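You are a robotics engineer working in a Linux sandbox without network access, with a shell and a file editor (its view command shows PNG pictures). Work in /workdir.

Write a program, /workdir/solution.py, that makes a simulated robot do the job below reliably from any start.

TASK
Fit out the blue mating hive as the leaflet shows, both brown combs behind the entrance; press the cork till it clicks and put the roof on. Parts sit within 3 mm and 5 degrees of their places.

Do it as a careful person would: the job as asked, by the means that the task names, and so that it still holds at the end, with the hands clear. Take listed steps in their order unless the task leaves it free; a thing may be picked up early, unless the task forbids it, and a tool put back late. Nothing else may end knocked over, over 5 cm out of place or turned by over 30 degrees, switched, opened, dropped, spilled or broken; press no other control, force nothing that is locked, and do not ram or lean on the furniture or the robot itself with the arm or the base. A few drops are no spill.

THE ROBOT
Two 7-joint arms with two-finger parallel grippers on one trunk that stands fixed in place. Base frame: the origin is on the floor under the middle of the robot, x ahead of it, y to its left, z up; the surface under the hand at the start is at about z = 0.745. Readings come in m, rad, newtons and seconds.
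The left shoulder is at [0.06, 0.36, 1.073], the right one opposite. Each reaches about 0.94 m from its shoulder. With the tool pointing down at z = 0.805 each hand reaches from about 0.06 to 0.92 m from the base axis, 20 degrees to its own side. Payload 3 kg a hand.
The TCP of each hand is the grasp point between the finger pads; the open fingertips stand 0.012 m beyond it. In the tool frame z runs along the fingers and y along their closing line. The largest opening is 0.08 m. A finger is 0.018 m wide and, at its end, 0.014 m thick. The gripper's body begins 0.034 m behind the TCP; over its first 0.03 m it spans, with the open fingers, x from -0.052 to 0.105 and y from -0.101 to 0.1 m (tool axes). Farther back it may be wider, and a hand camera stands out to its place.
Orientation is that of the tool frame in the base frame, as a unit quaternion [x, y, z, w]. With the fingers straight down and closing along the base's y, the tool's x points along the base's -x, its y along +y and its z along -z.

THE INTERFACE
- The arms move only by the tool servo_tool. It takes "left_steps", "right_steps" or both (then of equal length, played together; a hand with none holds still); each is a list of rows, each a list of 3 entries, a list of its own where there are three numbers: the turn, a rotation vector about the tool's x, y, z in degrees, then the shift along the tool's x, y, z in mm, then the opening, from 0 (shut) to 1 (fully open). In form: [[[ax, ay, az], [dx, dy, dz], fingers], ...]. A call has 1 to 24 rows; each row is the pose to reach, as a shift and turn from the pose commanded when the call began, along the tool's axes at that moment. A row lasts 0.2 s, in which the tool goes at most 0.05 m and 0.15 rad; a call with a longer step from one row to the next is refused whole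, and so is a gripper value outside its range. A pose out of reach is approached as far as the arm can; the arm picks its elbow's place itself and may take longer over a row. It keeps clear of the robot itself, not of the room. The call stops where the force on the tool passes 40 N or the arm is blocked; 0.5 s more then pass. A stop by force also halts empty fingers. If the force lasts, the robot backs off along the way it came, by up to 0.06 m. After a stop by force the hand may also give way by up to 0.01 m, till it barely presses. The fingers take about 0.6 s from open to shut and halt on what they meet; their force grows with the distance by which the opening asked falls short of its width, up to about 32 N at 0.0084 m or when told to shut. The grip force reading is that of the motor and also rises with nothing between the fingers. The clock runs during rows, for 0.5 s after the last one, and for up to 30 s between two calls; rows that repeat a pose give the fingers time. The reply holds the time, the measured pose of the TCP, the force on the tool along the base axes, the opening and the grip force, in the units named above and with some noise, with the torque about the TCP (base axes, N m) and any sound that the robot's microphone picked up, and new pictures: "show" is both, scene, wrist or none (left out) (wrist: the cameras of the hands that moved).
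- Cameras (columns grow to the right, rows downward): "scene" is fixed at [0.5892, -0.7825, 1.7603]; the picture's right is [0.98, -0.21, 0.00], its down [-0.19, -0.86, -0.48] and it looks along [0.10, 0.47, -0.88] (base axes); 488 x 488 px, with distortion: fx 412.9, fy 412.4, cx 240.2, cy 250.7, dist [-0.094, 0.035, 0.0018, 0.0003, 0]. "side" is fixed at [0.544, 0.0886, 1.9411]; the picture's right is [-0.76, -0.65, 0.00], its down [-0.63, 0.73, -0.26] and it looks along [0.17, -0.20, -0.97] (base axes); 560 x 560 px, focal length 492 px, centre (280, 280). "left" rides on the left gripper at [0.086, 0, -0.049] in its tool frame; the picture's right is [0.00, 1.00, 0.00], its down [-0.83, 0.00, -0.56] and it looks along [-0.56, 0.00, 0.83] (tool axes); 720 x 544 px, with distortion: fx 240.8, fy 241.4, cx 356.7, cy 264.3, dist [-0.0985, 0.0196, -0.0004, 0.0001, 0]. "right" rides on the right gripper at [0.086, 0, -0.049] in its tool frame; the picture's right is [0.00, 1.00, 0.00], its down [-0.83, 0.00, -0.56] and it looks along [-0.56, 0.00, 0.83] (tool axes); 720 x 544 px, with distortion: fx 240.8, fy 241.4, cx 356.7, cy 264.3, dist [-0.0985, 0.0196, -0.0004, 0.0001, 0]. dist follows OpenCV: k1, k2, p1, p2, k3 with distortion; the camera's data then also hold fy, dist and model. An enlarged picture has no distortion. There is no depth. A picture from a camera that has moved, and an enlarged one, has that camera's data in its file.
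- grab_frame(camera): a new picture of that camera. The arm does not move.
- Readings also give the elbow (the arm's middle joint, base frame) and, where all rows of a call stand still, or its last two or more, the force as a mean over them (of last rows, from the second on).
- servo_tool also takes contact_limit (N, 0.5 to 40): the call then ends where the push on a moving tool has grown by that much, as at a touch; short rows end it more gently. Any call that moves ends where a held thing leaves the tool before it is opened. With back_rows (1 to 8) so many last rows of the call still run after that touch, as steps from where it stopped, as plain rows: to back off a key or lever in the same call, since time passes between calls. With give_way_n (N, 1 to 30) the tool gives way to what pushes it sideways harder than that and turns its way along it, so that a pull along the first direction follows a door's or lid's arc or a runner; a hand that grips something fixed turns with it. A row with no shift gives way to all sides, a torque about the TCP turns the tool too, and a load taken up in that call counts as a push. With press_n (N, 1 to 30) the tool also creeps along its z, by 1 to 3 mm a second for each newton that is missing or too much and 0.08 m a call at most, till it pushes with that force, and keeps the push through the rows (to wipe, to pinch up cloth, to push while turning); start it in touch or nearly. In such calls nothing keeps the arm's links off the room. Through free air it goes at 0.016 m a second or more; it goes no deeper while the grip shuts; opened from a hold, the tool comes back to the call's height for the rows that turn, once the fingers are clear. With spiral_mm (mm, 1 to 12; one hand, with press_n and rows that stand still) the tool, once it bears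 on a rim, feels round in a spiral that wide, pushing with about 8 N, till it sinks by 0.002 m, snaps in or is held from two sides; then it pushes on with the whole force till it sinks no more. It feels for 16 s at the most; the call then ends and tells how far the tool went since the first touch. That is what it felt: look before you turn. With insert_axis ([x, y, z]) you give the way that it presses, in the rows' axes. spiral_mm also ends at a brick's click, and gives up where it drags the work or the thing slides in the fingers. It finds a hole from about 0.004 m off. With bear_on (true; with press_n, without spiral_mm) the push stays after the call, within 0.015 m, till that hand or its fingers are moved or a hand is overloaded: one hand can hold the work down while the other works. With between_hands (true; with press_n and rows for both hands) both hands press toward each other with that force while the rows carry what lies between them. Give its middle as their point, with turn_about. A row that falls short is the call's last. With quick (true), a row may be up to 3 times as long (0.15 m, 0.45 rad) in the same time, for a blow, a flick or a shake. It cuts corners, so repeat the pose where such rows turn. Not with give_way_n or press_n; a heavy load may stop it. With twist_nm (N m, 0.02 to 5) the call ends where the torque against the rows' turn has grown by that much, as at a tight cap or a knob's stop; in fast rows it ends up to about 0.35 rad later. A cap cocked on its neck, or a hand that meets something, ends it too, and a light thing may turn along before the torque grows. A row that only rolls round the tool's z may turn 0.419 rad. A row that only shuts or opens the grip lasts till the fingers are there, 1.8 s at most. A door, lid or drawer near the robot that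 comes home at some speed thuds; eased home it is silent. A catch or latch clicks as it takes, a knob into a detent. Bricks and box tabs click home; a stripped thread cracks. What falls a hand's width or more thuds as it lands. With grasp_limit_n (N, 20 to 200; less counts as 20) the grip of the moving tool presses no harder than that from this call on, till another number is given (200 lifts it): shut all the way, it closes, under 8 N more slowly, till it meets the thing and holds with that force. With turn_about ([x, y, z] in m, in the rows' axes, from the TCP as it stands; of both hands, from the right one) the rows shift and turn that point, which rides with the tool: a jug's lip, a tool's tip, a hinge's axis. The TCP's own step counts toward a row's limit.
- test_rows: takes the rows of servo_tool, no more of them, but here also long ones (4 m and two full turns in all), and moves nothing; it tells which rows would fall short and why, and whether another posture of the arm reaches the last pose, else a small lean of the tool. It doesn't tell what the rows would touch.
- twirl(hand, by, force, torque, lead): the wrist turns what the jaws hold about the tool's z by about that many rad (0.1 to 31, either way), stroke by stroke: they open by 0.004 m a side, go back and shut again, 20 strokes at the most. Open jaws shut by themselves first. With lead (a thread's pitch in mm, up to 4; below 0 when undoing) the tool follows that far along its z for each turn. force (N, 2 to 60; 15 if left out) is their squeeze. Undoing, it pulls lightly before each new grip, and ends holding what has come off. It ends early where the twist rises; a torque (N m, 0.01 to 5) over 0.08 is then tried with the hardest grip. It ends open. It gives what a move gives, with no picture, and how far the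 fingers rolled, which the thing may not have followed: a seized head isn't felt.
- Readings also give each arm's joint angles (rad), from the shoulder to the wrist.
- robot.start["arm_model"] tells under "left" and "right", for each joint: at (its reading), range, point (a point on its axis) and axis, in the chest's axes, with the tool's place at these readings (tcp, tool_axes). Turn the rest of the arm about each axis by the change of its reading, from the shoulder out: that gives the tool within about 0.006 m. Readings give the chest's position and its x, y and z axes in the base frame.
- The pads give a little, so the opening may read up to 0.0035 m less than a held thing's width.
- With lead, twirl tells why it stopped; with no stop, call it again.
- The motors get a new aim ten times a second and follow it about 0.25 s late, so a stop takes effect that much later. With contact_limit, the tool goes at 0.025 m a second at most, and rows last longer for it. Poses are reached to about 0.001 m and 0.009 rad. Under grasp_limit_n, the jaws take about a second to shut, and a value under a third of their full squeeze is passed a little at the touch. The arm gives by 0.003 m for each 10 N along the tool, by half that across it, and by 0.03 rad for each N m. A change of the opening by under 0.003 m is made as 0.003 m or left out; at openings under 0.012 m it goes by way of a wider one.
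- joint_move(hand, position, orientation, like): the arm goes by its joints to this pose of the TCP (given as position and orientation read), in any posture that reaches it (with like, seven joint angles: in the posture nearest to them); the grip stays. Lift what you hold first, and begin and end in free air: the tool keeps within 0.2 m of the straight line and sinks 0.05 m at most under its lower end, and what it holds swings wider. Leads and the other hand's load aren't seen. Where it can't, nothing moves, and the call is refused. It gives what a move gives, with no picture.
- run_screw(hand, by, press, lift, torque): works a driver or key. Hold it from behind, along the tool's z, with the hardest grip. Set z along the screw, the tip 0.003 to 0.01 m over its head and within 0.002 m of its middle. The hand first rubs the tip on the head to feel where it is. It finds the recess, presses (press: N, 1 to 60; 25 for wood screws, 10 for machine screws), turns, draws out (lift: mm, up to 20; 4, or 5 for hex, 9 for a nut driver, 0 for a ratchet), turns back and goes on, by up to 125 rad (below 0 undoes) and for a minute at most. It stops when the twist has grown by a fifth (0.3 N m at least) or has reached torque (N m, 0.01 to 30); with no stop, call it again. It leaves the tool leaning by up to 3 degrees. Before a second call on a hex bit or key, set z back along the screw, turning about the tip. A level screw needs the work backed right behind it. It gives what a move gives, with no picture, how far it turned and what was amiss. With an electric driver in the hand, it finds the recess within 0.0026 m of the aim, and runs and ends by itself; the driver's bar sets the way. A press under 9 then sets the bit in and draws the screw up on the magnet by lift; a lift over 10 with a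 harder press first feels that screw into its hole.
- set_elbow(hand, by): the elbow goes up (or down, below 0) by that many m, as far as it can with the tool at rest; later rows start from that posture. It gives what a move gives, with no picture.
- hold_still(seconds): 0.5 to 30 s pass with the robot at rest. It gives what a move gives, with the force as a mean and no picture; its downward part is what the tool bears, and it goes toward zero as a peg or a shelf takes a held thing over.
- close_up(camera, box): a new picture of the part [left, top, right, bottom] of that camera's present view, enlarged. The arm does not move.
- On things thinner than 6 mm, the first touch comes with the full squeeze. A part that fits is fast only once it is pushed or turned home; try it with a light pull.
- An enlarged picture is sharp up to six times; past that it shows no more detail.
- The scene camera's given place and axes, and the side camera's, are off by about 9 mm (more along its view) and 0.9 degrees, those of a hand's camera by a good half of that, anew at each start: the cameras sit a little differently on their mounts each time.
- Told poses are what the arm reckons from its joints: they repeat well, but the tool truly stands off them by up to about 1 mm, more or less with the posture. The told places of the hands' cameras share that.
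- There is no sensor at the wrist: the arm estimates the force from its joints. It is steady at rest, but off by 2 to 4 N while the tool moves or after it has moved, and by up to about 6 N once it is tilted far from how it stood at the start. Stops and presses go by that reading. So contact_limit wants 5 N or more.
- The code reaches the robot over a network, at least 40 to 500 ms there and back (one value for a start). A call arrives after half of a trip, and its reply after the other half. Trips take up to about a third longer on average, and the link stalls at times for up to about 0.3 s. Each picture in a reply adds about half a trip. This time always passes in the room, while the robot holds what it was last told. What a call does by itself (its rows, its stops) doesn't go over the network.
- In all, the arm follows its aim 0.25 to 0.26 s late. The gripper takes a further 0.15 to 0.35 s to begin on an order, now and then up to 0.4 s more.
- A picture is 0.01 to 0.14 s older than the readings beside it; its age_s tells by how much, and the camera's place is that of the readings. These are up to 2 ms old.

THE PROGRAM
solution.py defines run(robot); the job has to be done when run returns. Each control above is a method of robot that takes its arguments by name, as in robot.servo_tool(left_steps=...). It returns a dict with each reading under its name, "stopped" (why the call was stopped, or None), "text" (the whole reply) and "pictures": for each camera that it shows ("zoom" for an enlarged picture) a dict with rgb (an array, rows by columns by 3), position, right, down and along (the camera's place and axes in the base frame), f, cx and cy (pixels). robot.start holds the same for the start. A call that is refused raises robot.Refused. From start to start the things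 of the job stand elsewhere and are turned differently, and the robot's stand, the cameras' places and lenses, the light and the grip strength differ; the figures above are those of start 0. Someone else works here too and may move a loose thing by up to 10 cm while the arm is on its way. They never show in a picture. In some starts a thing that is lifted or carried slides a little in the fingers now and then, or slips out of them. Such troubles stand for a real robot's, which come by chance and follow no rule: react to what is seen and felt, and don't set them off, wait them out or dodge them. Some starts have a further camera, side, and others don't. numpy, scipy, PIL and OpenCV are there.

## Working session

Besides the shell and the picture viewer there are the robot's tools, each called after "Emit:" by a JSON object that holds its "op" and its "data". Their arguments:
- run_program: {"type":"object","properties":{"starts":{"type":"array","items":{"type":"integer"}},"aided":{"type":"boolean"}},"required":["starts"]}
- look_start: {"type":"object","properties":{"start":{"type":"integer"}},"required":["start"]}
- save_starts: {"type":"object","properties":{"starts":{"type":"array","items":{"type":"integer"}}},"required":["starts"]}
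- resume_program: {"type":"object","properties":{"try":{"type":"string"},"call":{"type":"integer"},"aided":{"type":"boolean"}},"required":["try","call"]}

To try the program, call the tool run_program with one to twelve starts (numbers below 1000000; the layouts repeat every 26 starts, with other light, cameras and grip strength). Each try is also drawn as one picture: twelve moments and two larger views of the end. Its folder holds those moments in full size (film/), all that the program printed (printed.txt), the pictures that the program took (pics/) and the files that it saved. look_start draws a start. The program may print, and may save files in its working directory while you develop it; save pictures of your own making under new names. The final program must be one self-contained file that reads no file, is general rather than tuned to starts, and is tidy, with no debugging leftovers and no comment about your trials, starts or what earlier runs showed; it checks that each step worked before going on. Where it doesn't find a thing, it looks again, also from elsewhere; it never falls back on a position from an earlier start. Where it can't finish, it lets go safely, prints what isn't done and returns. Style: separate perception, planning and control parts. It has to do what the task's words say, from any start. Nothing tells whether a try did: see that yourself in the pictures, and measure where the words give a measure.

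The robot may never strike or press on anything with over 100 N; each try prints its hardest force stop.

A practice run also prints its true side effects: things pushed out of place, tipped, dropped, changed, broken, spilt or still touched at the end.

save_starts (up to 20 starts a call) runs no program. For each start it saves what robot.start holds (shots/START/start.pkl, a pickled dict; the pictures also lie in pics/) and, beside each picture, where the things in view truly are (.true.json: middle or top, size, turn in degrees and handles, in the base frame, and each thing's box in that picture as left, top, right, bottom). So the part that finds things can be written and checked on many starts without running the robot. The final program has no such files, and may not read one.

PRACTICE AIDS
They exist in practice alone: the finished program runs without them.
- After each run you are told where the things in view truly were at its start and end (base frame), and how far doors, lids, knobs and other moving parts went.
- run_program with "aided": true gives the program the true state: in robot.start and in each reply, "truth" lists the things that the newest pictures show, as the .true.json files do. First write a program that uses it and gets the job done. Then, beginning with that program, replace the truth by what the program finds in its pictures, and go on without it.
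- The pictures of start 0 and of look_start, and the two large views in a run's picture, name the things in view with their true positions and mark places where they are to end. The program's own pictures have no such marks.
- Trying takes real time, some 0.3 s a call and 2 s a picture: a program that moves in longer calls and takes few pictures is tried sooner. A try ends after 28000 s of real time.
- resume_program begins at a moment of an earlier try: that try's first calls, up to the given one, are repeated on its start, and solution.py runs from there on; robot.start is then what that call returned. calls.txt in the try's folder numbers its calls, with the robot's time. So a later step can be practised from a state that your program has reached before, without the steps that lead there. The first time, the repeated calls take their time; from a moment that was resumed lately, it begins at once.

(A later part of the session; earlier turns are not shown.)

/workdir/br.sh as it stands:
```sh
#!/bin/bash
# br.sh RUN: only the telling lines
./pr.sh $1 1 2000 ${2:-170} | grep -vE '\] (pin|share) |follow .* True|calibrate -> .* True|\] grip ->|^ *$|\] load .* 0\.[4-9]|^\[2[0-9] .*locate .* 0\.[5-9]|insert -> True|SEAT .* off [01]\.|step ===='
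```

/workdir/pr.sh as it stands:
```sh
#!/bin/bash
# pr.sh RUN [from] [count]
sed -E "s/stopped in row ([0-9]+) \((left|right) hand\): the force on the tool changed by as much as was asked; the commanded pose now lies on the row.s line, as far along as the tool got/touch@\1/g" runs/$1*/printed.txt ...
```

```bash
cd /workdir; cat src/f_kinematics.py; cat src/g2_grasps.py
```

```text
# ======================================================================================
# Planning, part 1: what the arms can reach, and paths for the tool
# ======================================================================================

DOWN = np.diag([-1.0, 1, -1])
MOST_TWIST = 150 * DEG


def wrap(angle):
    return (angle + np.pi) % (2 * np.pi) - np.pi


def tool_pose(position, heading, direction=-EZ):
    """The tool pointing in a direction; at heading 0 and straight down, its camera looks ahead."""
    return pose(align(-EZ, direction) @ rot(EZ, heading) @ DOWN, position)


def heading_of(tools):
    return np.arctan2(-tools[..., 1, 0] - tools[..., 0, 1], tools[..., 1, 1] - tools[..., 0, 0])


def lean_of(tools):
    return np.arccos(np.clip(-tools[..., 2, 2], -1, 1))


def capped(vectors, longest):
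    return vectors * np.minimum(1, longest / np.maximum(np.linalg.norm(vectors, axis=-1, keepdims=True), 1e-9))


class Chain:
    """The joints of one arm."""

    def __init__(self, start, side):
        model, chest = start["arm_model"][side], pose(np.array(start["chest axes"]).T, start["chest position"])
        self.points, self.axes = apply(chest, model["point"]), unit(np.array(model["axis"]) @ chest[:3, :3].T)
        self.tool = chest @ pose(Rotation.from_matrix(np.array(model["tool_axes"]).T).as_matrix(), model["tcp"])
        self.at, limits = np.array(model["at"]), np.array(model["range"])
        self.low, self.high = limits[:, 0] + 0.1, limits[:, 1] - 0.1
        self.shoulder = self.points[0]
        self.girth = 70 * MM    # how far the middle of the forearm has to stay above things
        self.middle_twist = (heading_of(self.tool) - self.bearing(self.tool[:3, 3])
                             + np.sign(self.axes[6, 2]) * (limits[6].mean() - self.at[6]))

    def bearing(self, points):
        return np.arctan2(points[..., 1] - self.shoulder[1], points[..., 0] - self.shoulder[0])

    def span(self, points):
        return np.linalg.norm((points - self.shoulder)[..., :2], axis=-1)

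    def twist(self, tools):
        """How far the wrist's last joint stands off the middle of its range."""
        return wrap(heading_of(tools) - self.bearing(tools[..., :3, 3]) - self.middle_twist)

    def strain(self, tools):
        """A cost for tool poses that grows toward the ends of the arm's range, and is infinite well past them."""
        twist, stretch = np.abs(self.twist(tools)), self.span(tools[..., :3, 3] - 0.2 * tools[..., :3, 2])
        cost = (lean_of(tools) / (38 * DEG)) ** 2 + (twist / (130 * DEG)) ** 4 + 2 * ramp(stretch, 0.73, 0.8)
        return np.where((twist < MOST_TWIST) & (stretch < 0.8), cost, np.inf)

    def forward(self, joints):
        """The tool's axes and place, and each joint's axis and point, for many postures."""
        turn, offset, axes, points = np.tile(np.eye(3), (len(joints), 1, 1)), np.zeros((len(joints), 3)), [], []
        for axis, point, change in zip(self.axes, self.points, (joints - self.at).T):
            axes.append(turn @ axis)
            points.append(turn @ point + offset)
            turn = turn @ Rotation.from_rotvec(change[:, None] * axis).as_matrix()
            offset = points[-1] - turn @ point
        return turn @ self.tool[:3, :3], turn @ self.tool[:3, 3] + offset, np.stack(axes, 1), np.stack(points, 1)

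    def postures(self, tools, spare):
        """Joint angles for these tool poses, pushed out by the spare; and which of the poses they meet."""
        goals = tools[:, :3, 3] + spare * unit(tools[:, :3, 3] - 0.2 * tools[:, :3, 2] - self.shoulder)
        joints = np.tile(self.at, (len(tools), 1))
        joints[:, 0] += np.sign(self.axes[0, 2]) * (self.bearing(goals) - self.bearing(self.tool[:3, 3]))
        joints[:, 6] += np.sign(self.axes[6, 2]) * (self.twist(tools) - self.twist(self.tool))
        willing = np.array([1, 1, 0.4, 1, 1, 1, 1])
        for _ in range(30):
            turn, place, axes, points = self.forward(np.clip(joints, self.low, self.high, out=joints))
            miss = goals - place
            slant = Rotation.from_matrix(tools[:, :3, :3] @ turn.transpose(0, 2, 1)).as_rotvec()
            jacobian = np.concatenate([np.cross(axes, place[:, None] - points), 0.3 * axes], axis=2) * willing[:, None]
            error = np.hstack([capped(miss, 0.06), 0.3 * capped(slant, 0.2)])
            pull = np.linalg.solve(jacobian.transpose(0, 2, 1) @ jacobian + 3e-4 * np.eye(6), error[..., None])
            joints += capped((jacobian @ pull)[..., 0] * willing, 0.5)
        return joints, (np.linalg.norm(miss, axis=1) < 1 * MM) & (np.linalg.norm(slant, axis=1) < 0.4 * DEG)

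    def forearm(self, joints):
        """The middles of some balls that hold the forearm's lower end, which bulges toward the other arm."""
        _, _, axes, points = self.forward(joints)
        inward = axes[:, 5] * -np.sign(self.shoulder[1] * self.axes[5, 1])
        upward = axes[:, 4] * np.sign(self.axes[4] @ (self.points[3] - self.points[5]))
        return np.stack([points[:, 5] + aside * inward + back * upward
                         for aside, back in ((0, 0), (0.075, 0), (0.06, 0.08), (0.04, 0.16), (0, 0.22))], axis=1)

    def reaches(self, tools, relief=None, spare=6 * MM):
        """Which of these tool poses the arm can take, with some reach to spare and its forearm clear of the relief."""
        joints, met = self.postures(tools, spare)
        if relief:
            balls = self.forearm(joints)
            met &= (balls[..., 2] - relief.under(balls, 50) > self.girth).all(1)
        return met & (np.abs(self.twist(tools)) < MOST_TWIST)

    def sweep(self, start, end, pivot=np.zeros(3)):
        """A way between two tool poses that turns within the wrist's range, the pivot going straight."""
        ends = np.array([start, end])
        first, last = self.twist(ends) + self.bearing(ends[:, :3, 3]) + self.middle_twist

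        def at(share):
            direction = (1 - share) * start[:3, 2] + share * end[:3, 2]
            result = tool_pose((1 - share) * apply(start, pivot) + share * apply(end, pivot),
                               first + share * (last - first), direction)
            return result @ shift(*-pivot)
        return at


def eased(way, pace=1.0):
    """Rows along a way (a function from 0..1 to poses) that start and end gently."""
    shares = np.linspace(0, 1, 25)
    samples = [way(share) for share in shares]
    strides = np.cumsum([0] + [max(distance(a, b) / 0.046, angle_between(a, b) / 0.14, 1e-6)
                               for a, b in zip(samples, samples[1:])])
    for count in itertools.count(1):
        speeds = np.minimum(np.minimum(np.arange(1, count + 1), np.arange(count, 0, -1)) / 3, 1)
        if speeds.sum() * pace >= strides[-1]:
            return [way(share) for share in np.interp(np.cumsum(speeds) / speeds.sum(), strides / strides[-1], shares)]


def line(start, end):
    return eased(functools.partial(between, start, end))


def creep(start, end, stride):
    """Rows at an even pace."""
    count = int(np.ceil(max(distance(start, end) / stride, angle_between(start, end) / (1.5 * DEG), 1)))
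    return [between(start, end, k / count) for k in range(1, count + 1)]
# ======================================================================================
# Planning, part 3: grasps, and which one takes a part to its place
# ======================================================================================

MOST_LEAN = 56 * DEG
CARRY_LEVEL = HIVE_TOP + 0.105
STANDOFF = 30 * MM      # the last stretch to a grasp runs along the fingers
REGRASP_COST = 6.0


@dataclass(eq=False)
class Grasp:
    hold: np.ndarray        # the tool's pose in the thing's frame
    width: float
    opening: float
    cost: float = 0.0
    slack: float = 0.0      # how far the width of the shut jaws may be off
    standoff: float = STANDOFF
    squeeze: float = 200


@functools.lru_cache(maxsize=None)
def swept_points(width, opening):
    """Points in the space that the gripper passes through on its way in and while it shuts."""
    profile = [(x * half, z) for half, z in ((9.3, -50), (9.3, 9), (6.5, 11.8)) for x in (-1, 1)]
    lanes = Solid(prism(profile, (side * (width / 2 + 1), side * (opening / 2 + 15.3)), "robot") for side in (-1, 1))
    return np.vstack([lanes.skin(3.5 * MM), finger_solid(round(opening)).skin(6 * MM), PALM.skin(12 * MM)])


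@functools.lru_cache(maxsize=None)
def grasps_of(kind):
    """All ways to take the thing at its sites, from every side and at three depths, that it leaves room for."""
    grasps = []
    for site in kind.sites:
        across, opening, tried = np.roll(site.closing, 1), max(site.width + site.play, 13), []
        for angle, flip, (depth, cost) in itertools.product(np.arange(0, 360, site.step) * DEG, (1, -1),
                                                            ((8, 0.7), (5, 0.3), (1, 0.0))):
            closing, approach = flip * site.closing, rot(site.closing, angle) @ across
            hold = pose(np.column_stack([np.cross(closing, approach), closing, approach]),
                        (site.point - depth * approach) * MM)
            tried.append(Grasp(hold, site.width * MM, opening * MM, site.cost + cost, kind.slack * MM))
        swept = apply_all(np.array([grasp.hold for grasp in tried]), swept_points(site.width, opening))
        grasps += itertools.compress(tried, kind.solid.gaps(swept, 1 * MM).min(1) > 0.4 * MM)
    return grasps


class Berth:
    """How the gripper fits round a thing at one pose, for each twin of that pose (rows) and each grasp (columns).

    It may let go up to drop above the pose, and from just above there its camera should see the target.
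    """

    def __init__(self, name, at, grasps, relief, drop, target):
        self.twins, self.relief = twins_of(name, at), relief
        self.tools = self.twins[:, None] @ np.array([grasp.hold for grasp in grasps])
        self.cost, self.rise = np.full(self.tools.shape[:2], np.inf), np.zeros(self.tools.shape[:2])
        openings = np.array([grasp.opening for grasp in grasps])
        for opening in np.unique(openings):
            chosen = (lean_of(self.tools) < MOST_LEAN) & (openings == opening)
            self.rise[chosen] = np.maximum(relief.gripper_rise(self.tools[chosen], opening, 1), 0)
            chosen &= self.rise <= drop
            self.tools[chosen, 2, 3] += self.rise[chosen]
            low = self.tools[chosen]
            barred = np.maximum(*(relief.gripper_rise(low @ shift(z=-back), opening, 1)
                                  for back in (STANDOFF / 2, STANDOFF))) > 0
            tight = relief.gripper_rise(low, opening, 3) > 0
            eyes = apply_all(low, CAMERA_ON_TOOL[None, :3, 3])[:, 0] + EZ * max(target[2] - at[2, 3], 0.02)
            self.cost[chosen] = np.where(barred, np.inf, 1.2 * tight + 2.5 * relief.hides(eyes, target))
        self.cost += self.rise / (8 * MM) + [grasp.cost / 2 for grasp in grasps]

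    def rating(self, chain):
        cost = self.cost + chain.strain(self.tools)
        chosen = np.isfinite(cost)
        if chosen.any():
            low, high = self.tools[chosen], self.tools[chosen]
            high[:, 2, 3] = CARRY_LEVEL
            able = chain.reaches(np.concatenate([low, high]), self.relief).reshape(2, -1).all(0)
            cost[chosen] += np.where(able, 0, np.inf)
        best = cost.argmin(0)
        return Rating(cost.min(0), self.twins[best])


@dataclass
class Rating:
    """For one arm and each grasp of a thing at a pose: what it costs, and the twin of that pose to use."""
    cost: np.ndarray
    twin: np.ndarray


@dataclass
class Leg:
    """One carry of a part: by which arm and grasp, from which pose and to which place."""
    cost: float
    arm: object
    grasp: Grasp
    start: np.ndarray
    where: Place


class Planner:
    """Finds how to bring one part to its place: in one carry, or by putting it down for a new grip."""

    def __init__(self, world, arms, name, final):
        self.world, self.arms, self.name, self.final = world, arms, name, final
        self.kind, self.relief = KINDS[name], Relief(world.without(name, *world.riders(name)))
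        self.grasps = grasps_of(self.kind)
        for rider in world.riders(name):
            solid, into = KINDS[rider].solid, inverse(world[rider].pose) @ world[name].pose
            self.grasps = [grasp for grasp in self.grasps if solid.gaps(apply(
                into @ grasp.hold, swept_points(grasp.width / MM, grasp.opening / MM)), 1 * MM).min() > 0.4 * MM]

    def taking(self, at):
        body = body_of(self.name, at)
        return Berth(self.name, at, self.grasps, self.relief, 0, np.r_[body.middle[:2], body.corners[:, 2].max()])

    def putting(self, where, grasps):
        goal = self.world.goal(where)
        bottom = goal[:3, 3] if where.base else body_of(self.name, goal).middle
        return Berth(self.name, goal, grasps, self.relief, where.drop, bottom + EZ * (where.entry + 6 * MM))

    def costs(self, berth):
        """The cost of each grasp (columns) for each arm (rows)."""
        return np.array([berth.rating(arm.chain).cost for arm in self.arms])

    def endings(self):
        return self.costs(self.putting(self.final, self.grasps))

    def onward(self, at):
        """The cost of bringing the part from this pose to its place in one carry."""
        return (self.costs(self.taking(at)) + self.endings).min()

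    def stopovers(self):
        """Places to put the part down, the pose that it then takes, and a cost: its empty stands and roomy spots."""
        world, kind = self.world, self.kind
        taken = [body.middle for body in world.without(self.name)]
        for stand in world.stands(self.name):
            if min(norm(body_of(self.name, world.goal(stand)).middle - middle) for middle in taken) > 20 * MM:
                yield [stand], world.goal(stand), REGRASP_COST
        for up, yaw in itertools.product(kind.rests, np.arange(0, 360, 45) * DEG):
            for at, cost in level_poses(world, self.relief, self.arms, kind.solid, rot(EZ, yaw) @ align(up, EZ)):
                level = apply(at, kind.solid.points)[:, 2].min()
                falling = [Place(None, set_down(kind.solid, at @ pose(align(brink, up)), level), drop=4 * MM)
                           for brink in kind.brinks if up is kind.rests[0]]
                yield [Place(None, at, drop=13 * MM), *falling], at, REGRASP_COST + cost / 2

    def takings(self):
        """Each stopover, with what it costs each arm to take the part from there by each grasp."""
        return [(where, taking + cost + 2 * (k > 0)) for places, at, cost in self.stopovers()
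                for taking in [self.costs(self.taking(at))] for k, where in enumerate(places)]

    def detours(self):
        """Like endings, but the part may be put down on its way, up to three times."""
        putting = functools.lru_cache(maxsize=None)(lambda where: self.costs(self.putting(where, self.grasps)))
        costs = self.endings
        for _ in range(3 if self.kind.brinks else 1):
            onward = [(where, (taking + costs).min()) for where, taking in self.takings]
            costs = np.min([costs, *(putting(where) + cost for where, cost in onward if np.isfinite(cost))], axis=0)
        return costs

    @property
    def routes(self):
        """Each stopover, with the cost of going on from there to the part's place; the cheapest first."""
        return sorted(((where, (taking + self.detours).min()) for where, taking in self.takings), key=lambda x: x[1])

    def best_leg(self, grasps, holds):
        """The best first carry, given for each arm a Rating of how it can come to hold the part by these grasps."""
        def leg_to(where):
            berth, legs = self.putting(where, grasps), []
            base = self.world[where.base].pose if where.base else np.eye(4)
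            for arm, hold in holds.items():
                putting = berth.rating(arm.chain)
                k = int((hold.cost + putting.cost).argmin())
                legs.append(Leg(hold.cost[k] + putting.cost[k], arm, grasps[k], hold.twin[k],
                                replace(where, seat=inverse(base) @ putting.twin[k])))
            return min(legs, key=lambda leg: leg.cost)

        best = leg_to(self.final)
        for where, onward in self.routes if best.cost > REGRASP_COST + 5 else ():
            if onward < best.cost:
                leg = leg_to(where)
                best = min(best, replace(leg, cost=leg.cost + onward), key=lambda leg: leg.cost)
        return best if np.isfinite(best.cost) else None

    def from_table(self, failed):
        """Grasps that are like one that failed cost more."""
        if not self.grasps:
            return None
        berth = self.taking(self.world[self.name].pose)
        berth.cost += [1.5 * sum(angle_between(grasp.hold, other.hold) < 20 * DEG for other in failed) ** 2
                       + failed.count(grasp) for grasp in self.grasps]
        holds = {arm: berth.rating(arm.chain) for arm in self.arms}
        able = np.isfinite([hold.cost for hold in holds.values()]).any(0)
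        if not able.any():
            return None
        holds = {arm: Rating(hold.cost[able], hold.twin[able]) for arm, hold in holds.items()}
        return self.best_leg(list(itertools.compress(self.grasps, able)), holds)

    def lifting(self):
        """The easiest way to take the part up, as a leg with no place to go to; or None."""
        berth = self.taking(self.world[self.name].pose)
        legs = [Leg(hold.cost.min(), arm, self.grasps[hold.cost.argmin()], hold.twin[hold.cost.argmin()], None)
                for arm in self.arms for hold in [berth.rating(arm.chain)]]
        return min((leg for leg in legs if np.isfinite(leg.cost)), key=lambda leg: leg.cost, default=None)

    def from_hand(self, arm):
        grasp = replace(arm.grasp, hold=inverse(arm.held.pose))
        return self.best_leg([grasp], {arm: Rating(np.zeros(1), arm.load.pose[None])})
```

```bash
cd /workdir; ./pr.sh 045_start95 1 3000 200 | awk '/=========== inner cover/{f=1} f' | head -62; echo ====88; ./br.sh 045_start88 150 | awk '/fondant/' | head -50
```

```text
[273 1567s] step =========== inner cover [ 2.1 -0.5 -1.4] [-0.5  0.6  0.7]
[273 1567s] from_table -> r c=2.0 w=14 tcp=[1, 0, 19] lean=9 hd=94 to hive lean=0 hd=164
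[277 1575s] follow hive True 0.66/3244 a0.66 [ 0.3 -0.7 -0.2] [-0.2 -0.  -0.1] 
[278 1577s] unwind left [ 1.3  -0.37 -0.59  2.73  0.66 -0.07 -0.9 ]
[279 1579s] unwind -> [-0.4   0.19 -0.04  1.72  0.01  1.24 -0.44]
[281 1582s] follow inner cover True 0.74/530 a0.74 [ 0.2 -0.   0.7] [ 1.4 -0.4  0.2] 
[283 1587s] follow inner cover True 0.74/500 a0.74 [-0.   0.1  0.1] [-0.4  0.3 -0. ] 
[285 1591s] grip -> width 13.5 F [-1.7 -0.3  1.2]
[291 1611s] pin 0.76 [1.5 0.4 1.8] [ 0.04 -0.05 -0.18]
[291 1611s] load inner cover 0.72/1028 [-0.4  0.1  0.2] [-0.2  0.3 -0.2] 
[293 1617s] insert -> True above seat [ 0.5 -0.5  2.1] [ 0.1 -0.6  0.2] F [-1.3  0.6  2.9]
[296 1624s] follow hive True 0.74/232 a0.74 [-0.8 -0.4  0.3] [-0.  -0.2 -0. ] 
[296 1625s] SEAT inner cover 0.71/465 off 1.6mm 0.0deg [ 1.1 -1.2  0. ] [-0.  0. -0.] 
[296 1625s] step =========== cell holder [-0.3  0.4  0.5] [-0.1  0.8  0.6]
[296 1632s] from_table -> r c=0.3 w=14 tcp=[0, 0, 48] lean=0 hd=15 to inner cover lean=0 hd=60
[298 1639s] follow cell holder True 0.92/647 a0.92 [-0.3  0.9 -0.8] [-0.3  0.   0.7] 
[300 1643s] follow cell holder True 0.92/650 a0.92 [-0.5 -0.2 -0.2] [-0.   0.1  1. ] 
[302 1647s] grip -> width 12.9 F [-1.6 -1.8  0.2]
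[306 1659s] follow hive True 0.83/123 a0.83 [ 1.1  1.3 -0.4] [-0.   0.1 -0.1] 
[307 1660s] pin 0.75 [2.4 0.1 1.1] [ 0.05 -0.14 -0.05]
[307 1661s] load cell holder 0.80/854 [-0.2  0.3  0.8] [-0.4  0.5  0. ] 
[309 1665s] insert -> True above seat [ 0.4 -0.8  1.4] [ 0.   0.  -0.2] F [-2.  -0.8  4.4]
[312 1668s] follow hive True 0.83/50 a0.83 [-0.  -0.2 -0. ] [0.  0.1 0.1] 
[312 1669s] SEAT cell holder 0.90/575 off 0.2mm 0.0deg [-0.2 -0.1  0. ] [-0.  -0.   1.2] 
[312 1669s] step =========== cork [-0.3  0.4  0.5] [0.1 0.6 0.4]
[312 1669s] from_table -> r c=1.7 w=30 tcp=[0, -2, 27] lean=15 hd=30 to inner cover lean=15 hd=15
[314 1672s] follow cork True 0.89/563 a0.89 [-0.3 -0.4  1.7] [-0.1  0.4 -0.7] 
[316 1675s] follow cork True 0.89/481 a0.89 [ 0.4 -0.  -0.5] [-0.2 -0.2 -1.8] 
[318 1677s] grip -> width 28.7 F [-2.7 -0.2  0.8]
[322 1691s] follow hive False 0.26/115 a0.26 [ 0. -1.  0.] [ 0.  -0.  -0.1] 
[323 1693s] pin 0.78 [1.6 0.1 1.3] [ 0.05 -0.04 -0.17]
[323 1694s] load cork 0.80/683 [-1.4  0.1  0.3] [ 0.  -0.4  0.1] 
[325 1697s]    reply touch@5 touch@5 F [-2.2 -1.6  0.9] z 877.1
[326 1698s] insert -> False above seat [ 0.2 -0.4 15.9] [-0.3 -0.3  0.1] F [-2.1 -1.6  0.6]
[328 1703s] follow hive False 0.19/116 a0.22 [-1.3 -0.2 -0.1] [ 0.   0.  -0.7] 
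[329 1707s] pin 0.77 [1.8 0.1 1.4] [ 0.04 -0.03 -0.16]
[329 1707s] load cork 0.82/675 [-0.2 -0.1  0.1] [ 0.1 -0.3 -0.1] 
[331 1715s]    reply touch@6 touch@6 F [-1.7 -0.2  1.4] z 877.0
[332 1716s] insert -> False above seat [ 0.4 -1.2 15.6] [-0.1  0.1 -0. ] F [-2.  -0.5 -0.6]
[334 1720s] follow hive False 0.26/116 a0.26 [-1.1 -0.9 -0.1] [ 0.   0.  -0.2] 
[335 1723s] pin 0.78 [1.7 0.2 1.4] [ 0.04 -0.04 -0.15]
[335 1724s] load cork 0.87/667 [-0.2 -0.   0. ] [ 0.1 -0.4 -0.1] 
[337 1729s]    reply touch@5 touch@5 F [-1.8 -1.3  0.4] z 876.9
[338 1731s] insert -> False above seat [-0.3  0.5 16.8] [ 0.4 -0.   0.3] F [-2.4 -0.8 -1.1]
[340 1737s] follow hive True 0.40/68 a0.40 [-0.5 -0.9 -0. ] [ 0.   0.  -0.1] 
[341 1740s] pin 0.80 [1.8 0.1 2. ] [ 0.02 -0.15 -0.17]
[341 1740s] load cork 0.82/663 [ 1.  -0.1 -0.6] [-0.1  0.2  0.1] 
[343 1745s]    reply touch@5 touch@5 F [-2.7 -1.   0.2] z 877.0
[344 1746s] insert -> False above seat [ 1.  -1.9 16.1] [-0.  -0.1 -0. ] F [-2.8 -0.9 -0.1]
[346 1753s] follow hive False 0.24/124 a0.24 [ 0.7 -0.   0.1] [-0. -0.  0.] 
[347 1756s] pin 0.80 [1.8 0.1 2. ] [ 0.02 -0.15 -0.16]
[347 1756s] load cork 0.85/660 [-0.  0.  0.] [-0.  -0.1  0. ] 
[349 1763s]    reply touch@5 touch@5 F [-3.1  0.1  1.4] z 877.1
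[350 1765s] insert -> False above seat [ 0.7 -0.4 17.1] [ 0.  -0.1  0.1] F [-2.4 -0.2  0.5]
[352 1769s] follow hive True 0.51/52 a0.51 [-0.4 -0.   0. ] [ 0. -0.  0.] 
[353 1771s] pin 0.79 [1.3 0.1 1.9] [ 0.02 -0.15 -0.15]
[353 1771s] load cork 0.85/654 [ 0.2 -0.  -0.2] [ 0.  -0.1 -0. ] 
[355 1776s]    reply touch@5 touch@5 F [-1.3 -1.4  1. ] z 877.1
[356 1777s] insert -> False above seat [-0.2 -0.7 17.2] [ 0.1 -0.1  0.2] F [-1.4  0.1 -0.5]
cork: the cork did not go in
[361 1799s] locate hive 0.55  [ 752. -148.  795.] yaw -16 
[361 1800s] from_hand -> r c=1.3 w=30 tcp=[0, -2, 26] lean=0 hd=62 to inner cover lean=14 hd=15
====88
[24 271s] locate fondant 0.00    
[55 799s] locate fondant 0.46  [894. 323. 779.] yaw 164 
[59 828s] locate fondant 0.00    
[65 857s] locate fondant 0.70  [953. 327. 776.] yaw -104 
[65 858s] drag fondant
[65 859s] drag fondant
[65 886s] drag fondant
fondant: no hand can get at it
[69 927s] locate fondant 0.85  [955. 327. 771.] yaw -100 
[75 956s] locate fondant 0.64  [953. 327. 776.] yaw -104 
[75 956s] drag fondant
[75 957s] drag fondant
[75 986s] drag fondant
fondant: no hand can get at it
[79 1033s] locate fondant 0.75  [952. 327. 775.] yaw -103 
[85 1080s] locate fondant 0.00    
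[93 1114s] locate fondant 0.68  [953. 327. 776.] yaw -104 
[93 1115s] drag fondant
[93 1116s] drag fondant
[93 1210s] drag fondant
fondant: no hand can get at it
[97 1253s] locate fondant 0.80  [954. 328. 776.] yaw -106 
[103 1292s] locate fondant 0.63  [953. 327. 776.] yaw -104 
[103 1293s] drag fondant
[103 1295s] drag fondant
[103 1382s] drag fondant
fondant: no hand can get at it
[107 1416s] locate fondant 0.00    
[113 1447s] locate fondant 0.63  [953. 327. 776.] yaw -104 
[113 1448s] drag fondant
[113 1449s] drag fondant
[113 1509s] drag fondant
fondant: no hand can get at it
[117 1550s] locate fondant 0.82  [955. 328. 776.] yaw -108 
[123 1580s] locate fondant 0.67  [953. 327. 776.] yaw -104 
[123 1581s] drag fondant
[123 1582s] drag fondant
[123 1634s] drag fondant
fondant: no hand can get at it
[127 1663s] locate fondant 0.88  [948. 324. 774.] yaw -21 
[133 1687s] locate fondant 0.00    
[141 1741s] locate fondant 0.00    
[152 1804s] locate fondant 0.35  [ 734. -218.  791.] yaw 80 
[156 1832s] locate fondant 0.63  [722. -91. 791.] yaw 28 
[162 1862s] locate fondant 0.00    
[170 1922s] locate fondant 0.00    
[170 1940s] locate fondant 0.47  [897. 327. 777.] yaw 163 
[174 1963s] locate fondant 0.00    
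[180 1983s] locate fondant 0.71  [953. 327. 776.] yaw 67 
[180 1983s] drag fondant
```

```bash
cd /workdir; cat src/g1_room.py | sed -n 1,190p; cat dev.py | head -60
```

```text
# ======================================================================================
# Planning, part 2: room to move and places to look from
# ======================================================================================

EASY_SPAN = 0.775       # up to this far from its shoulder, a hand can point straight down
HAND_ROOM = 35 * MM     # between a travelling hand and the highest thing
LOAD_ROOM = 18 * MM     # a part is carried low, so that it has not far to fall
INWARD = 0.11           # and this far behind the front of the known table top, so that it would land on it


class Relief:
    """The height of what stands on the table, on a millimetre grid."""
    CORNER, SIZE = np.array([0.3, -1.0]), np.array([900, 1800])

    def __init__(self, bodies):
        self.heights, self.widened, self.rooms = np.full(self.SIZE, TABLE, np.float32), {}, {}
        for body in bodies:
            for piece in body.solid.pieces:
                self.add(piece, body.pose)

    def cells(self, points):
        return np.clip(np.rint((points[..., :2] - self.CORNER) / MM).astype(int), 0, self.SIZE - 1)

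    def add(self, piece, at):
        cells = self.cells(apply(at, piece.points))
        window = tuple(slice(low, high + 1) for low, high in zip(cells.min(0), cells.max(0)))
        grid = np.stack(np.mgrid[window], axis=-1) * MM + self.CORNER
        normals = piece.normals @ at[:3, :3].T
        under = normals[:, 2] < -1e-6
        levels = ((piece.offsets + normals @ at[:3, 3] - grid @ normals[:, :2].T)
                  / np.where(under, normals[:, 2], np.maximum(normals[:, 2], 1e-6)))
        top, bottom = levels[..., ~under].min(2), levels[..., under].max(2)
        self.heights[window] = np.maximum(self.heights[window], np.where(top >= bottom, top, 0))

    def under(self, points, margin_mm=0, sign=1):
        """The greatest height (times the sign) within a margin of each point."""
        if (margin_mm, sign) not in self.widened:
            shape = cv2.MORPH_ELLIPSE if margin_mm < 10 else cv2.MORPH_RECT
            kernel = cv2.getStructuringElement(shape, (2 * margin_mm + 1,) * 2)
            self.widened[margin_mm, sign] = cv2.dilate(sign * self.heights, kernel)
        cells = self.cells(points)
        return self.widened[margin_mm, sign][cells[..., 0], cells[..., 1]]

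    def rise(self, frames, points, margin_mm):
        """How far each frame has to go up for its points to be clear."""
        placed = apply_all(frames, points)
        return (self.under(placed, margin_mm) - placed[..., 2]).max(1)

    def gripper_rise(self, tools, opening, margin_mm):
        fingers = self.rise(tools, finger_solid(round(opening / MM)).skin(3 * MM), margin_mm)
        return np.maximum(fingers, self.rise(tools, PALM.skin(11 * MM), margin_mm + 4) + 1 * MM) + margin_mm * MM / 2

    def hides(self, eyes, target):
        """From which of these points the target can't be seen."""
        sight = target + np.linspace(0.06, 1, 40)[:, None, None] * (eyes - target)
        return (self.under(sight) > sight[..., 2]).any(0)

    def room(self, points, height):
        """How far each point lies from anything that is higher than this."""
        if height not in self.rooms:
            clear = (self.heights <= TABLE + height).astype(np.uint8)
            self.rooms[height] = cv2.distanceTransform(clear, cv2.DIST_L2, 5) * MM
        cells = self.cells(points)
        return self.rooms[height][cells[..., 0], cells[..., 1]]

    def crowding(self, points):
        """How much of the table around each point is taken up by things that stand higher than the boards."""
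        taken = np.argwhere(self.heights[::4, ::4] > TABLE + 2 * BOARD) * 4 * MM + self.CORNER
        spread = np.linalg.norm(points[..., None, :2] - taken, axis=-1) / (45 * MM)
        return np.exp(-spread ** 2 / 2).sum(-1) * (4 / 45) ** 2 / (2 * np.pi)


def poses_at(turn, spots):
    poses = np.tile(turn, (len(spots), 1, 1))
    poses[:, :3, 3] += spots
    return poses


def remoteness(arms, points):
    """A cost for points that grows toward the end of these arms' reach."""
    return sum(ramp(arm.chain.span(points), 0.68, 0.88) for arm in arms)


def awkwardness(relief, arm, points):
    """A cost for places to take a thing from."""
    return (3 * ramp(relief.room(points, 2 * BOARD), 0.12, 0) + 12 * relief.crowding(points)
            + 2 * remoteness([arm], points) + 40 * np.maximum(arm.chain.span(points) - EASY_SPAN + 0.02, 0))


def scattered(spots, costs, count=4):
    """The indices of the best spots that lie well apart."""
    for _ in range(count):
        if np.isfinite(costs).any():
            yield costs.argmin()
            costs = np.where(np.linalg.norm(spots - spots[costs.argmin()], axis=1) < 70 * MM, np.inf, costs)


def level_poses(world, relief, arms, solid, turn):
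    """Poses of a thing, turned like this, on some of the roomiest level spots; with the cost of each spot."""
    spots = world.table_spots()
    spots[:, 2] = relief.under(spots)
    spots = spots[spots[:, 2] < TABLE + BOARD + 2 * MM]
    costs = (2 * remoteness(arms, spots) + 3 * ramp(relief.room(spots, 2 * BOARD), 0.14, 0)
             + 2 * ramp(world.overhang(spots), -0.06, 0))
    poses = poses_at(set_down(solid, pose(turn) @ shift(*-solid.centre), 0), spots)
    footprints = apply_all(poses, solid.skin(solid.radius / 5))
    level = ((relief.under(footprints, 12).max(1) < spots[:, 2] + 1.5 * MM)
             & (-relief.under(footprints, 12, -1).max(1) > spots[:, 2] - 1.5 * MM))
    return [(poses[k], costs[k]) for k in scattered(spots, np.where(level, costs, np.inf))]


def safe_level(arm, tools, ceiling):
    """The height that the TCP has to keep for the gripper, turned like these, and its load to pass over everything."""
    def reach_down(points):
        return float((np.array(tools)[:, 2, 3] - apply_all(np.array(tools), points)[..., 2].min(1)).max())
    hand = reach_down(np.vstack([PALM.points, finger_solid(round(max(arm.width, arm.opening) / MM)).points]))
    return ceiling + max(hand + HAND_ROOM, reach_down(arm.held.corners) + LOAD_ROOM if arm.held else 0)


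def at_least(tool, level):
    return moved(tool, EZ * max(level - tool[2, 3], 0))


def bent_inward(world, chain, way):
    """A way that bends off the table's front edge, as far as the arm allows."""
    line_x = world.table_spots()[:, 0].min() + INWARD

    def bent(depth, share):
        tool = way(share)
        return moved(tool, EX * np.clip(line_x - tool[0, 3], 0, depth * np.sin(np.pi * share).clip(0) ** 0.8))

    for depth in np.array([0.3, 0.15]) * distance(way(0), way(1)):
        tools = np.array([bent(depth, share) for share in np.linspace(0.1, 0.9, 9)])
        if depth > 15 * MM and chain.reaches(tools, spare=30 * MM).all() and np.isfinite(chain.strain(tools)).all():
            return functools.partial(bent, depth)
    return way


def viewpoint(arm, target, heading, height, ceiling, relief=None, slant=0.4):
    """A tool pose in reach from which the camera sees the target, as nearly as may be from that side and height."""
    tools, costs = [], []
    for turn, ahead, aside, scale in itertools.product(np.arange(-180, 180, 20) * DEG, (0, -0.25, 0.3),
                                                       (0, -0.45, 0.45, -0.9, 0.9), (1, 1.4, 1.9)):
        eye = target + rot(EZ, heading + turn) @ np.array([-slant - ahead, aside, 1]) * height * scale
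        tools.append(tool_pose(eye, heading + turn) @ shift(*-CAMERA_ON_TOOL[:3, 3]))
        costs.append(abs(turn) * 1.5 + abs(ahead) * 2 + abs(aside) * 1.5 + (scale - 1) * 2)
    tools, costs = np.array(tools), np.array(costs)
    tools[:, 2, 3] = np.maximum(tools[:, 2, 3], safe_level(arm, tools[:1], ceiling))
    if relief:
        costs += 3 * relief.hides(apply_all(tools, CAMERA_ON_TOOL[None, :3, 3])[:, 0], target)
    if arm.held:
        eye = CAMERA_ON_TOOL[:3, 3]
        sights = np.einsum("nij,ni->nj", tools[:, :3, :3], target - tools[:, :3, 3]) - eye
        costs += 5 * (cast(eye, unit(sights), [arm.held])[3] >= 0)
    costs += arm.chain.strain(tools) / 2 + np.where(tools[:, 0, 3] < 0.4, np.inf, 0)
    ranked = np.argsort(costs)[:min(np.isfinite(costs).sum(), 60)]
    return next(iter(tools[ranked[arm.chain.reaches(tools[ranked])]]), None) if len(ranked) else None


def watches(tool, target):
    """Whether the camera has this point well in view from a distance."""
    seen = apply(inverse(tool @ CAMERA_ON_TOOL), target)
    return 0.33 < seen[2] < 0.6 and abs(seen[0]) < 0.5 * seen[2] and -0.6 * seen[2] < seen[1] < 0.1 * seen[2]


def watching_pose(arm, target, facing, ceiling):
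    """A pose on the arm's own side from which it sees the target from low down, best along the facing line."""
    tools, costs = [], []
    for azimuth, way in itertools.product(np.arange(60, 131, 10) * DEG, (0.35, 0.42)):
        heading = np.copysign(azimuth, arm.chain.shoulder[1]) + np.pi
        sight = rot(EZ, heading) @ EX
        tool = tool_pose(np.r_[(target - way * sight)[:2], 0], heading, sight - EZ)
        tools.append(at_least(tool, safe_level(arm, [tool], ceiling + 50 * MM)))
        costs.append(abs(azimuth - 100 * DEG) + 5 * way - 2 * abs(sight @ facing))
    tools = np.array(tools)
    own_side = np.sign(arm.chain.shoulder[1]) * tools[:, 1, 3] > -0.15
    costs = np.where(arm.chain.reaches(tools) & own_side & (tools[:, 0, 3] > 0.45), costs, np.inf)
    return tools[costs.argmin()] if np.isfinite(costs.min()) else None


def in_the_way(other, start, goal):
    """Whether an idle arm stands near, or on the wrong side of, the working hand's way."""
    hand = np.array([(0, 0, 0), (0, 0, -0.2)])
    way = np.vstack(np.linspace(apply(start, hand), apply(goal, hand), 12)) - other.aim[:3, 3]
    side = np.sign(other.chain.shoulder[1])
    return np.linalg.norm(way[:, :2], axis=1).min() < 0.26 or (side * way[:, 1]).max() > -0.15


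def parking_pose(arm):
    return tool_pose(arm.chain.shoulder + (0.56, np.copysign(0.26, arm.chain.shoulder[1]), 0.04), 0)
"""development helpers: load the source parts, draw overlays, fit shape parameters"""
import glob,json,os,pickle,sys,time
from PIL import Image, ImageDraw
from tools_mont import mont
for _f in sorted(glob.glob('/workdir/src/*.py')): exec(compile(open(_f).read(),_f,'exec'))
from base import load
np.set_printoptions(suppress=True,linewidth=170,precision=3)
TOLD=pose(np.array([[0,1,0],[-0.8275,0,-0.5614],[-0.5614,0,0.8275]]).T,(0.08635,0,-0.0484))
def picview(path,mount,opening=0.08):
    v=View(load(path),mount)
    v.tool=v.told@inverse(TOLD)
    if opening is not None: v.robot_parts=[Body('gripper',gripper_solid(opening),v.tool)]
    return v
def draw(view,bodies,others=(),scale=1,edges=True,crop=False):
    im=cv2.resize(view.rgb,None,fx=scale,fy=scale,interpolation=cv2.INTER_CUBIC).copy();allp=[]
    for b in bodies:
        s=outline(b,view,[o for o in list(bodies)+list(others) if o is not b and o.name!=b.name],1500)
        if not len(s.local): continue
        px=view.project(apply(b.pose,s.local));allp.append(px)
        off,w,tt=find_edges(view,px,s,3);w=w*tt
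        for p,o,ww in zip(px,off,w):
            c=(0,255,0) if abs(o)<1.3 and ww>0.3 else (255,0,255)
            cv2.circle(im,tuple(int(round(a*16)) for a in (p*scale-0.5)),12,c,-1,cv2.LINE_AA,4)
    if crop and allp:
        a=np.vstack(allp)*scale;lo=np.maximum(a.min(0)-20,0).astype(int);hi=(a.max(0)+20).astype(int);im=im[lo[1]:hi[1],lo[0]:hi[0]]
    return im
def show(T): return f'{(T[:3,3]*1000).round(1)} yaw {yaw_of(T)/DEG:.2f} tilt {tilt_of(T)/DEG:.2f}'
def showm(m): return f'{(m.error[:3]*1000).round(2)} {(m.error[3:]/DEG).round(3)}'
NAMES={'hive':'mating hive body','frame board':'frame board','roof board':'hive roof board','feeder':'hive feeder','fondant':'bee fondant','excluder':'queen excluder','gate':'entrance gate','inner cover':'inner cover','cell holder':'queen cell holder','cork':'feed hole cork','roof':'hive roof','brown':'brown comb frame','yellow':'yellow foundation frame'}
from tools_truth import truth
EXTRA={(1,'roof board'):(.773,.157,-73),(1,'frame board'):(.73,-.545,-90),(2,'roof board'):(.805,.155,-82),(4,'roof board'):(.772,.133,-85),(8,'roof board'):(.85,.27,-90),(8,'frame board'):(.78,-.445,-90),(9,'roof board'):(.791,.234,-87),(9,'frame board'):(.735,-.433,-87),(10,'frame board'):(.78,-.445,-90),(3,'frame board'):(.735,-.499,-91),(4,'frame board'):(.73,-.545,-90)}
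def true_of(s,name):
    r=[t for t in truth(s) if t['name']==NAMES[name if name in NAMES else name.split()[0]]]
    if not r: x,y,a=EXTRA[s,name];r=[dict(centre=[x,y,.79 if name=='frame board' else .751],yaw=a,tilt=0)]
    return r
def miss(s,name,T):
    m=apply(T,KINDS[name].solid.centre);t=min(true_of(s,name),key=lambda t:norm(m-t['centre']))
    per=360/KINDS[name].spins;dy=(np.arctan2(T[1,0],T[0,0])/DEG-t['yaw']+per/2)%per-per/2
    return (m-t['centre'])*1000,dy,tilt_of(T)/DEG-t['tilt']
def sm(s,name,T):
    d,y,t=miss(s,name,T);return f'({d[0]:.1f},{d[1]:.1f},{d[2]:.1f}|{y:.0f},{t:.0f})'
def survey_log(s):
    log=pickle.load(open(glob.glob(f'runs/00[89]_start{s}/log.pkl')[0],'rb'));ms={h:Mount((4*MM,4*MM,8*MM),.6*DEG) for h in('left','right')};V=[]
    for l in log:
        v=View(l,ms[l['side']]);v.robot_parts=[Body('gripper',gripper_solid(.08),v.told@inverse(CAMERA_ON_TOOL))];V.append(v)
    return V,ms
SS=(0,1,2,3,4,5,7,8,9,10)
def calibrated(s,cache={}):
    V,ms=survey_log(s);f=f'v/cal{s}.pkl'
    if not os.path.exists(f):
        t=true_of(s,'hive')[0];res={}
        for side,idx in(('right',(2,3,4)),('left',(7,8,9))):
            e=Estimate(body_of('hive',upright(*t['centre'][:2],TABLE,t['yaw']*DEG)@at_mm(0,12.5,0)),doubt(15,.05,.02,5))
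            for _ in range(3): fit([e],[V[i] for i in idx],(),(12,8,5,3,2,1.2,.7,.6),[ms[side]],200)
            res[side]=ms[side].error
        pickle.dump((res,e.body.pose),open(f,'wb'))
    res,T=pickle.load(open(f,'rb'))
    for k in ms: ms[k].error=res[k]
    return V,ms,body_of('hive',T)
def upright_truth(s,name):
```

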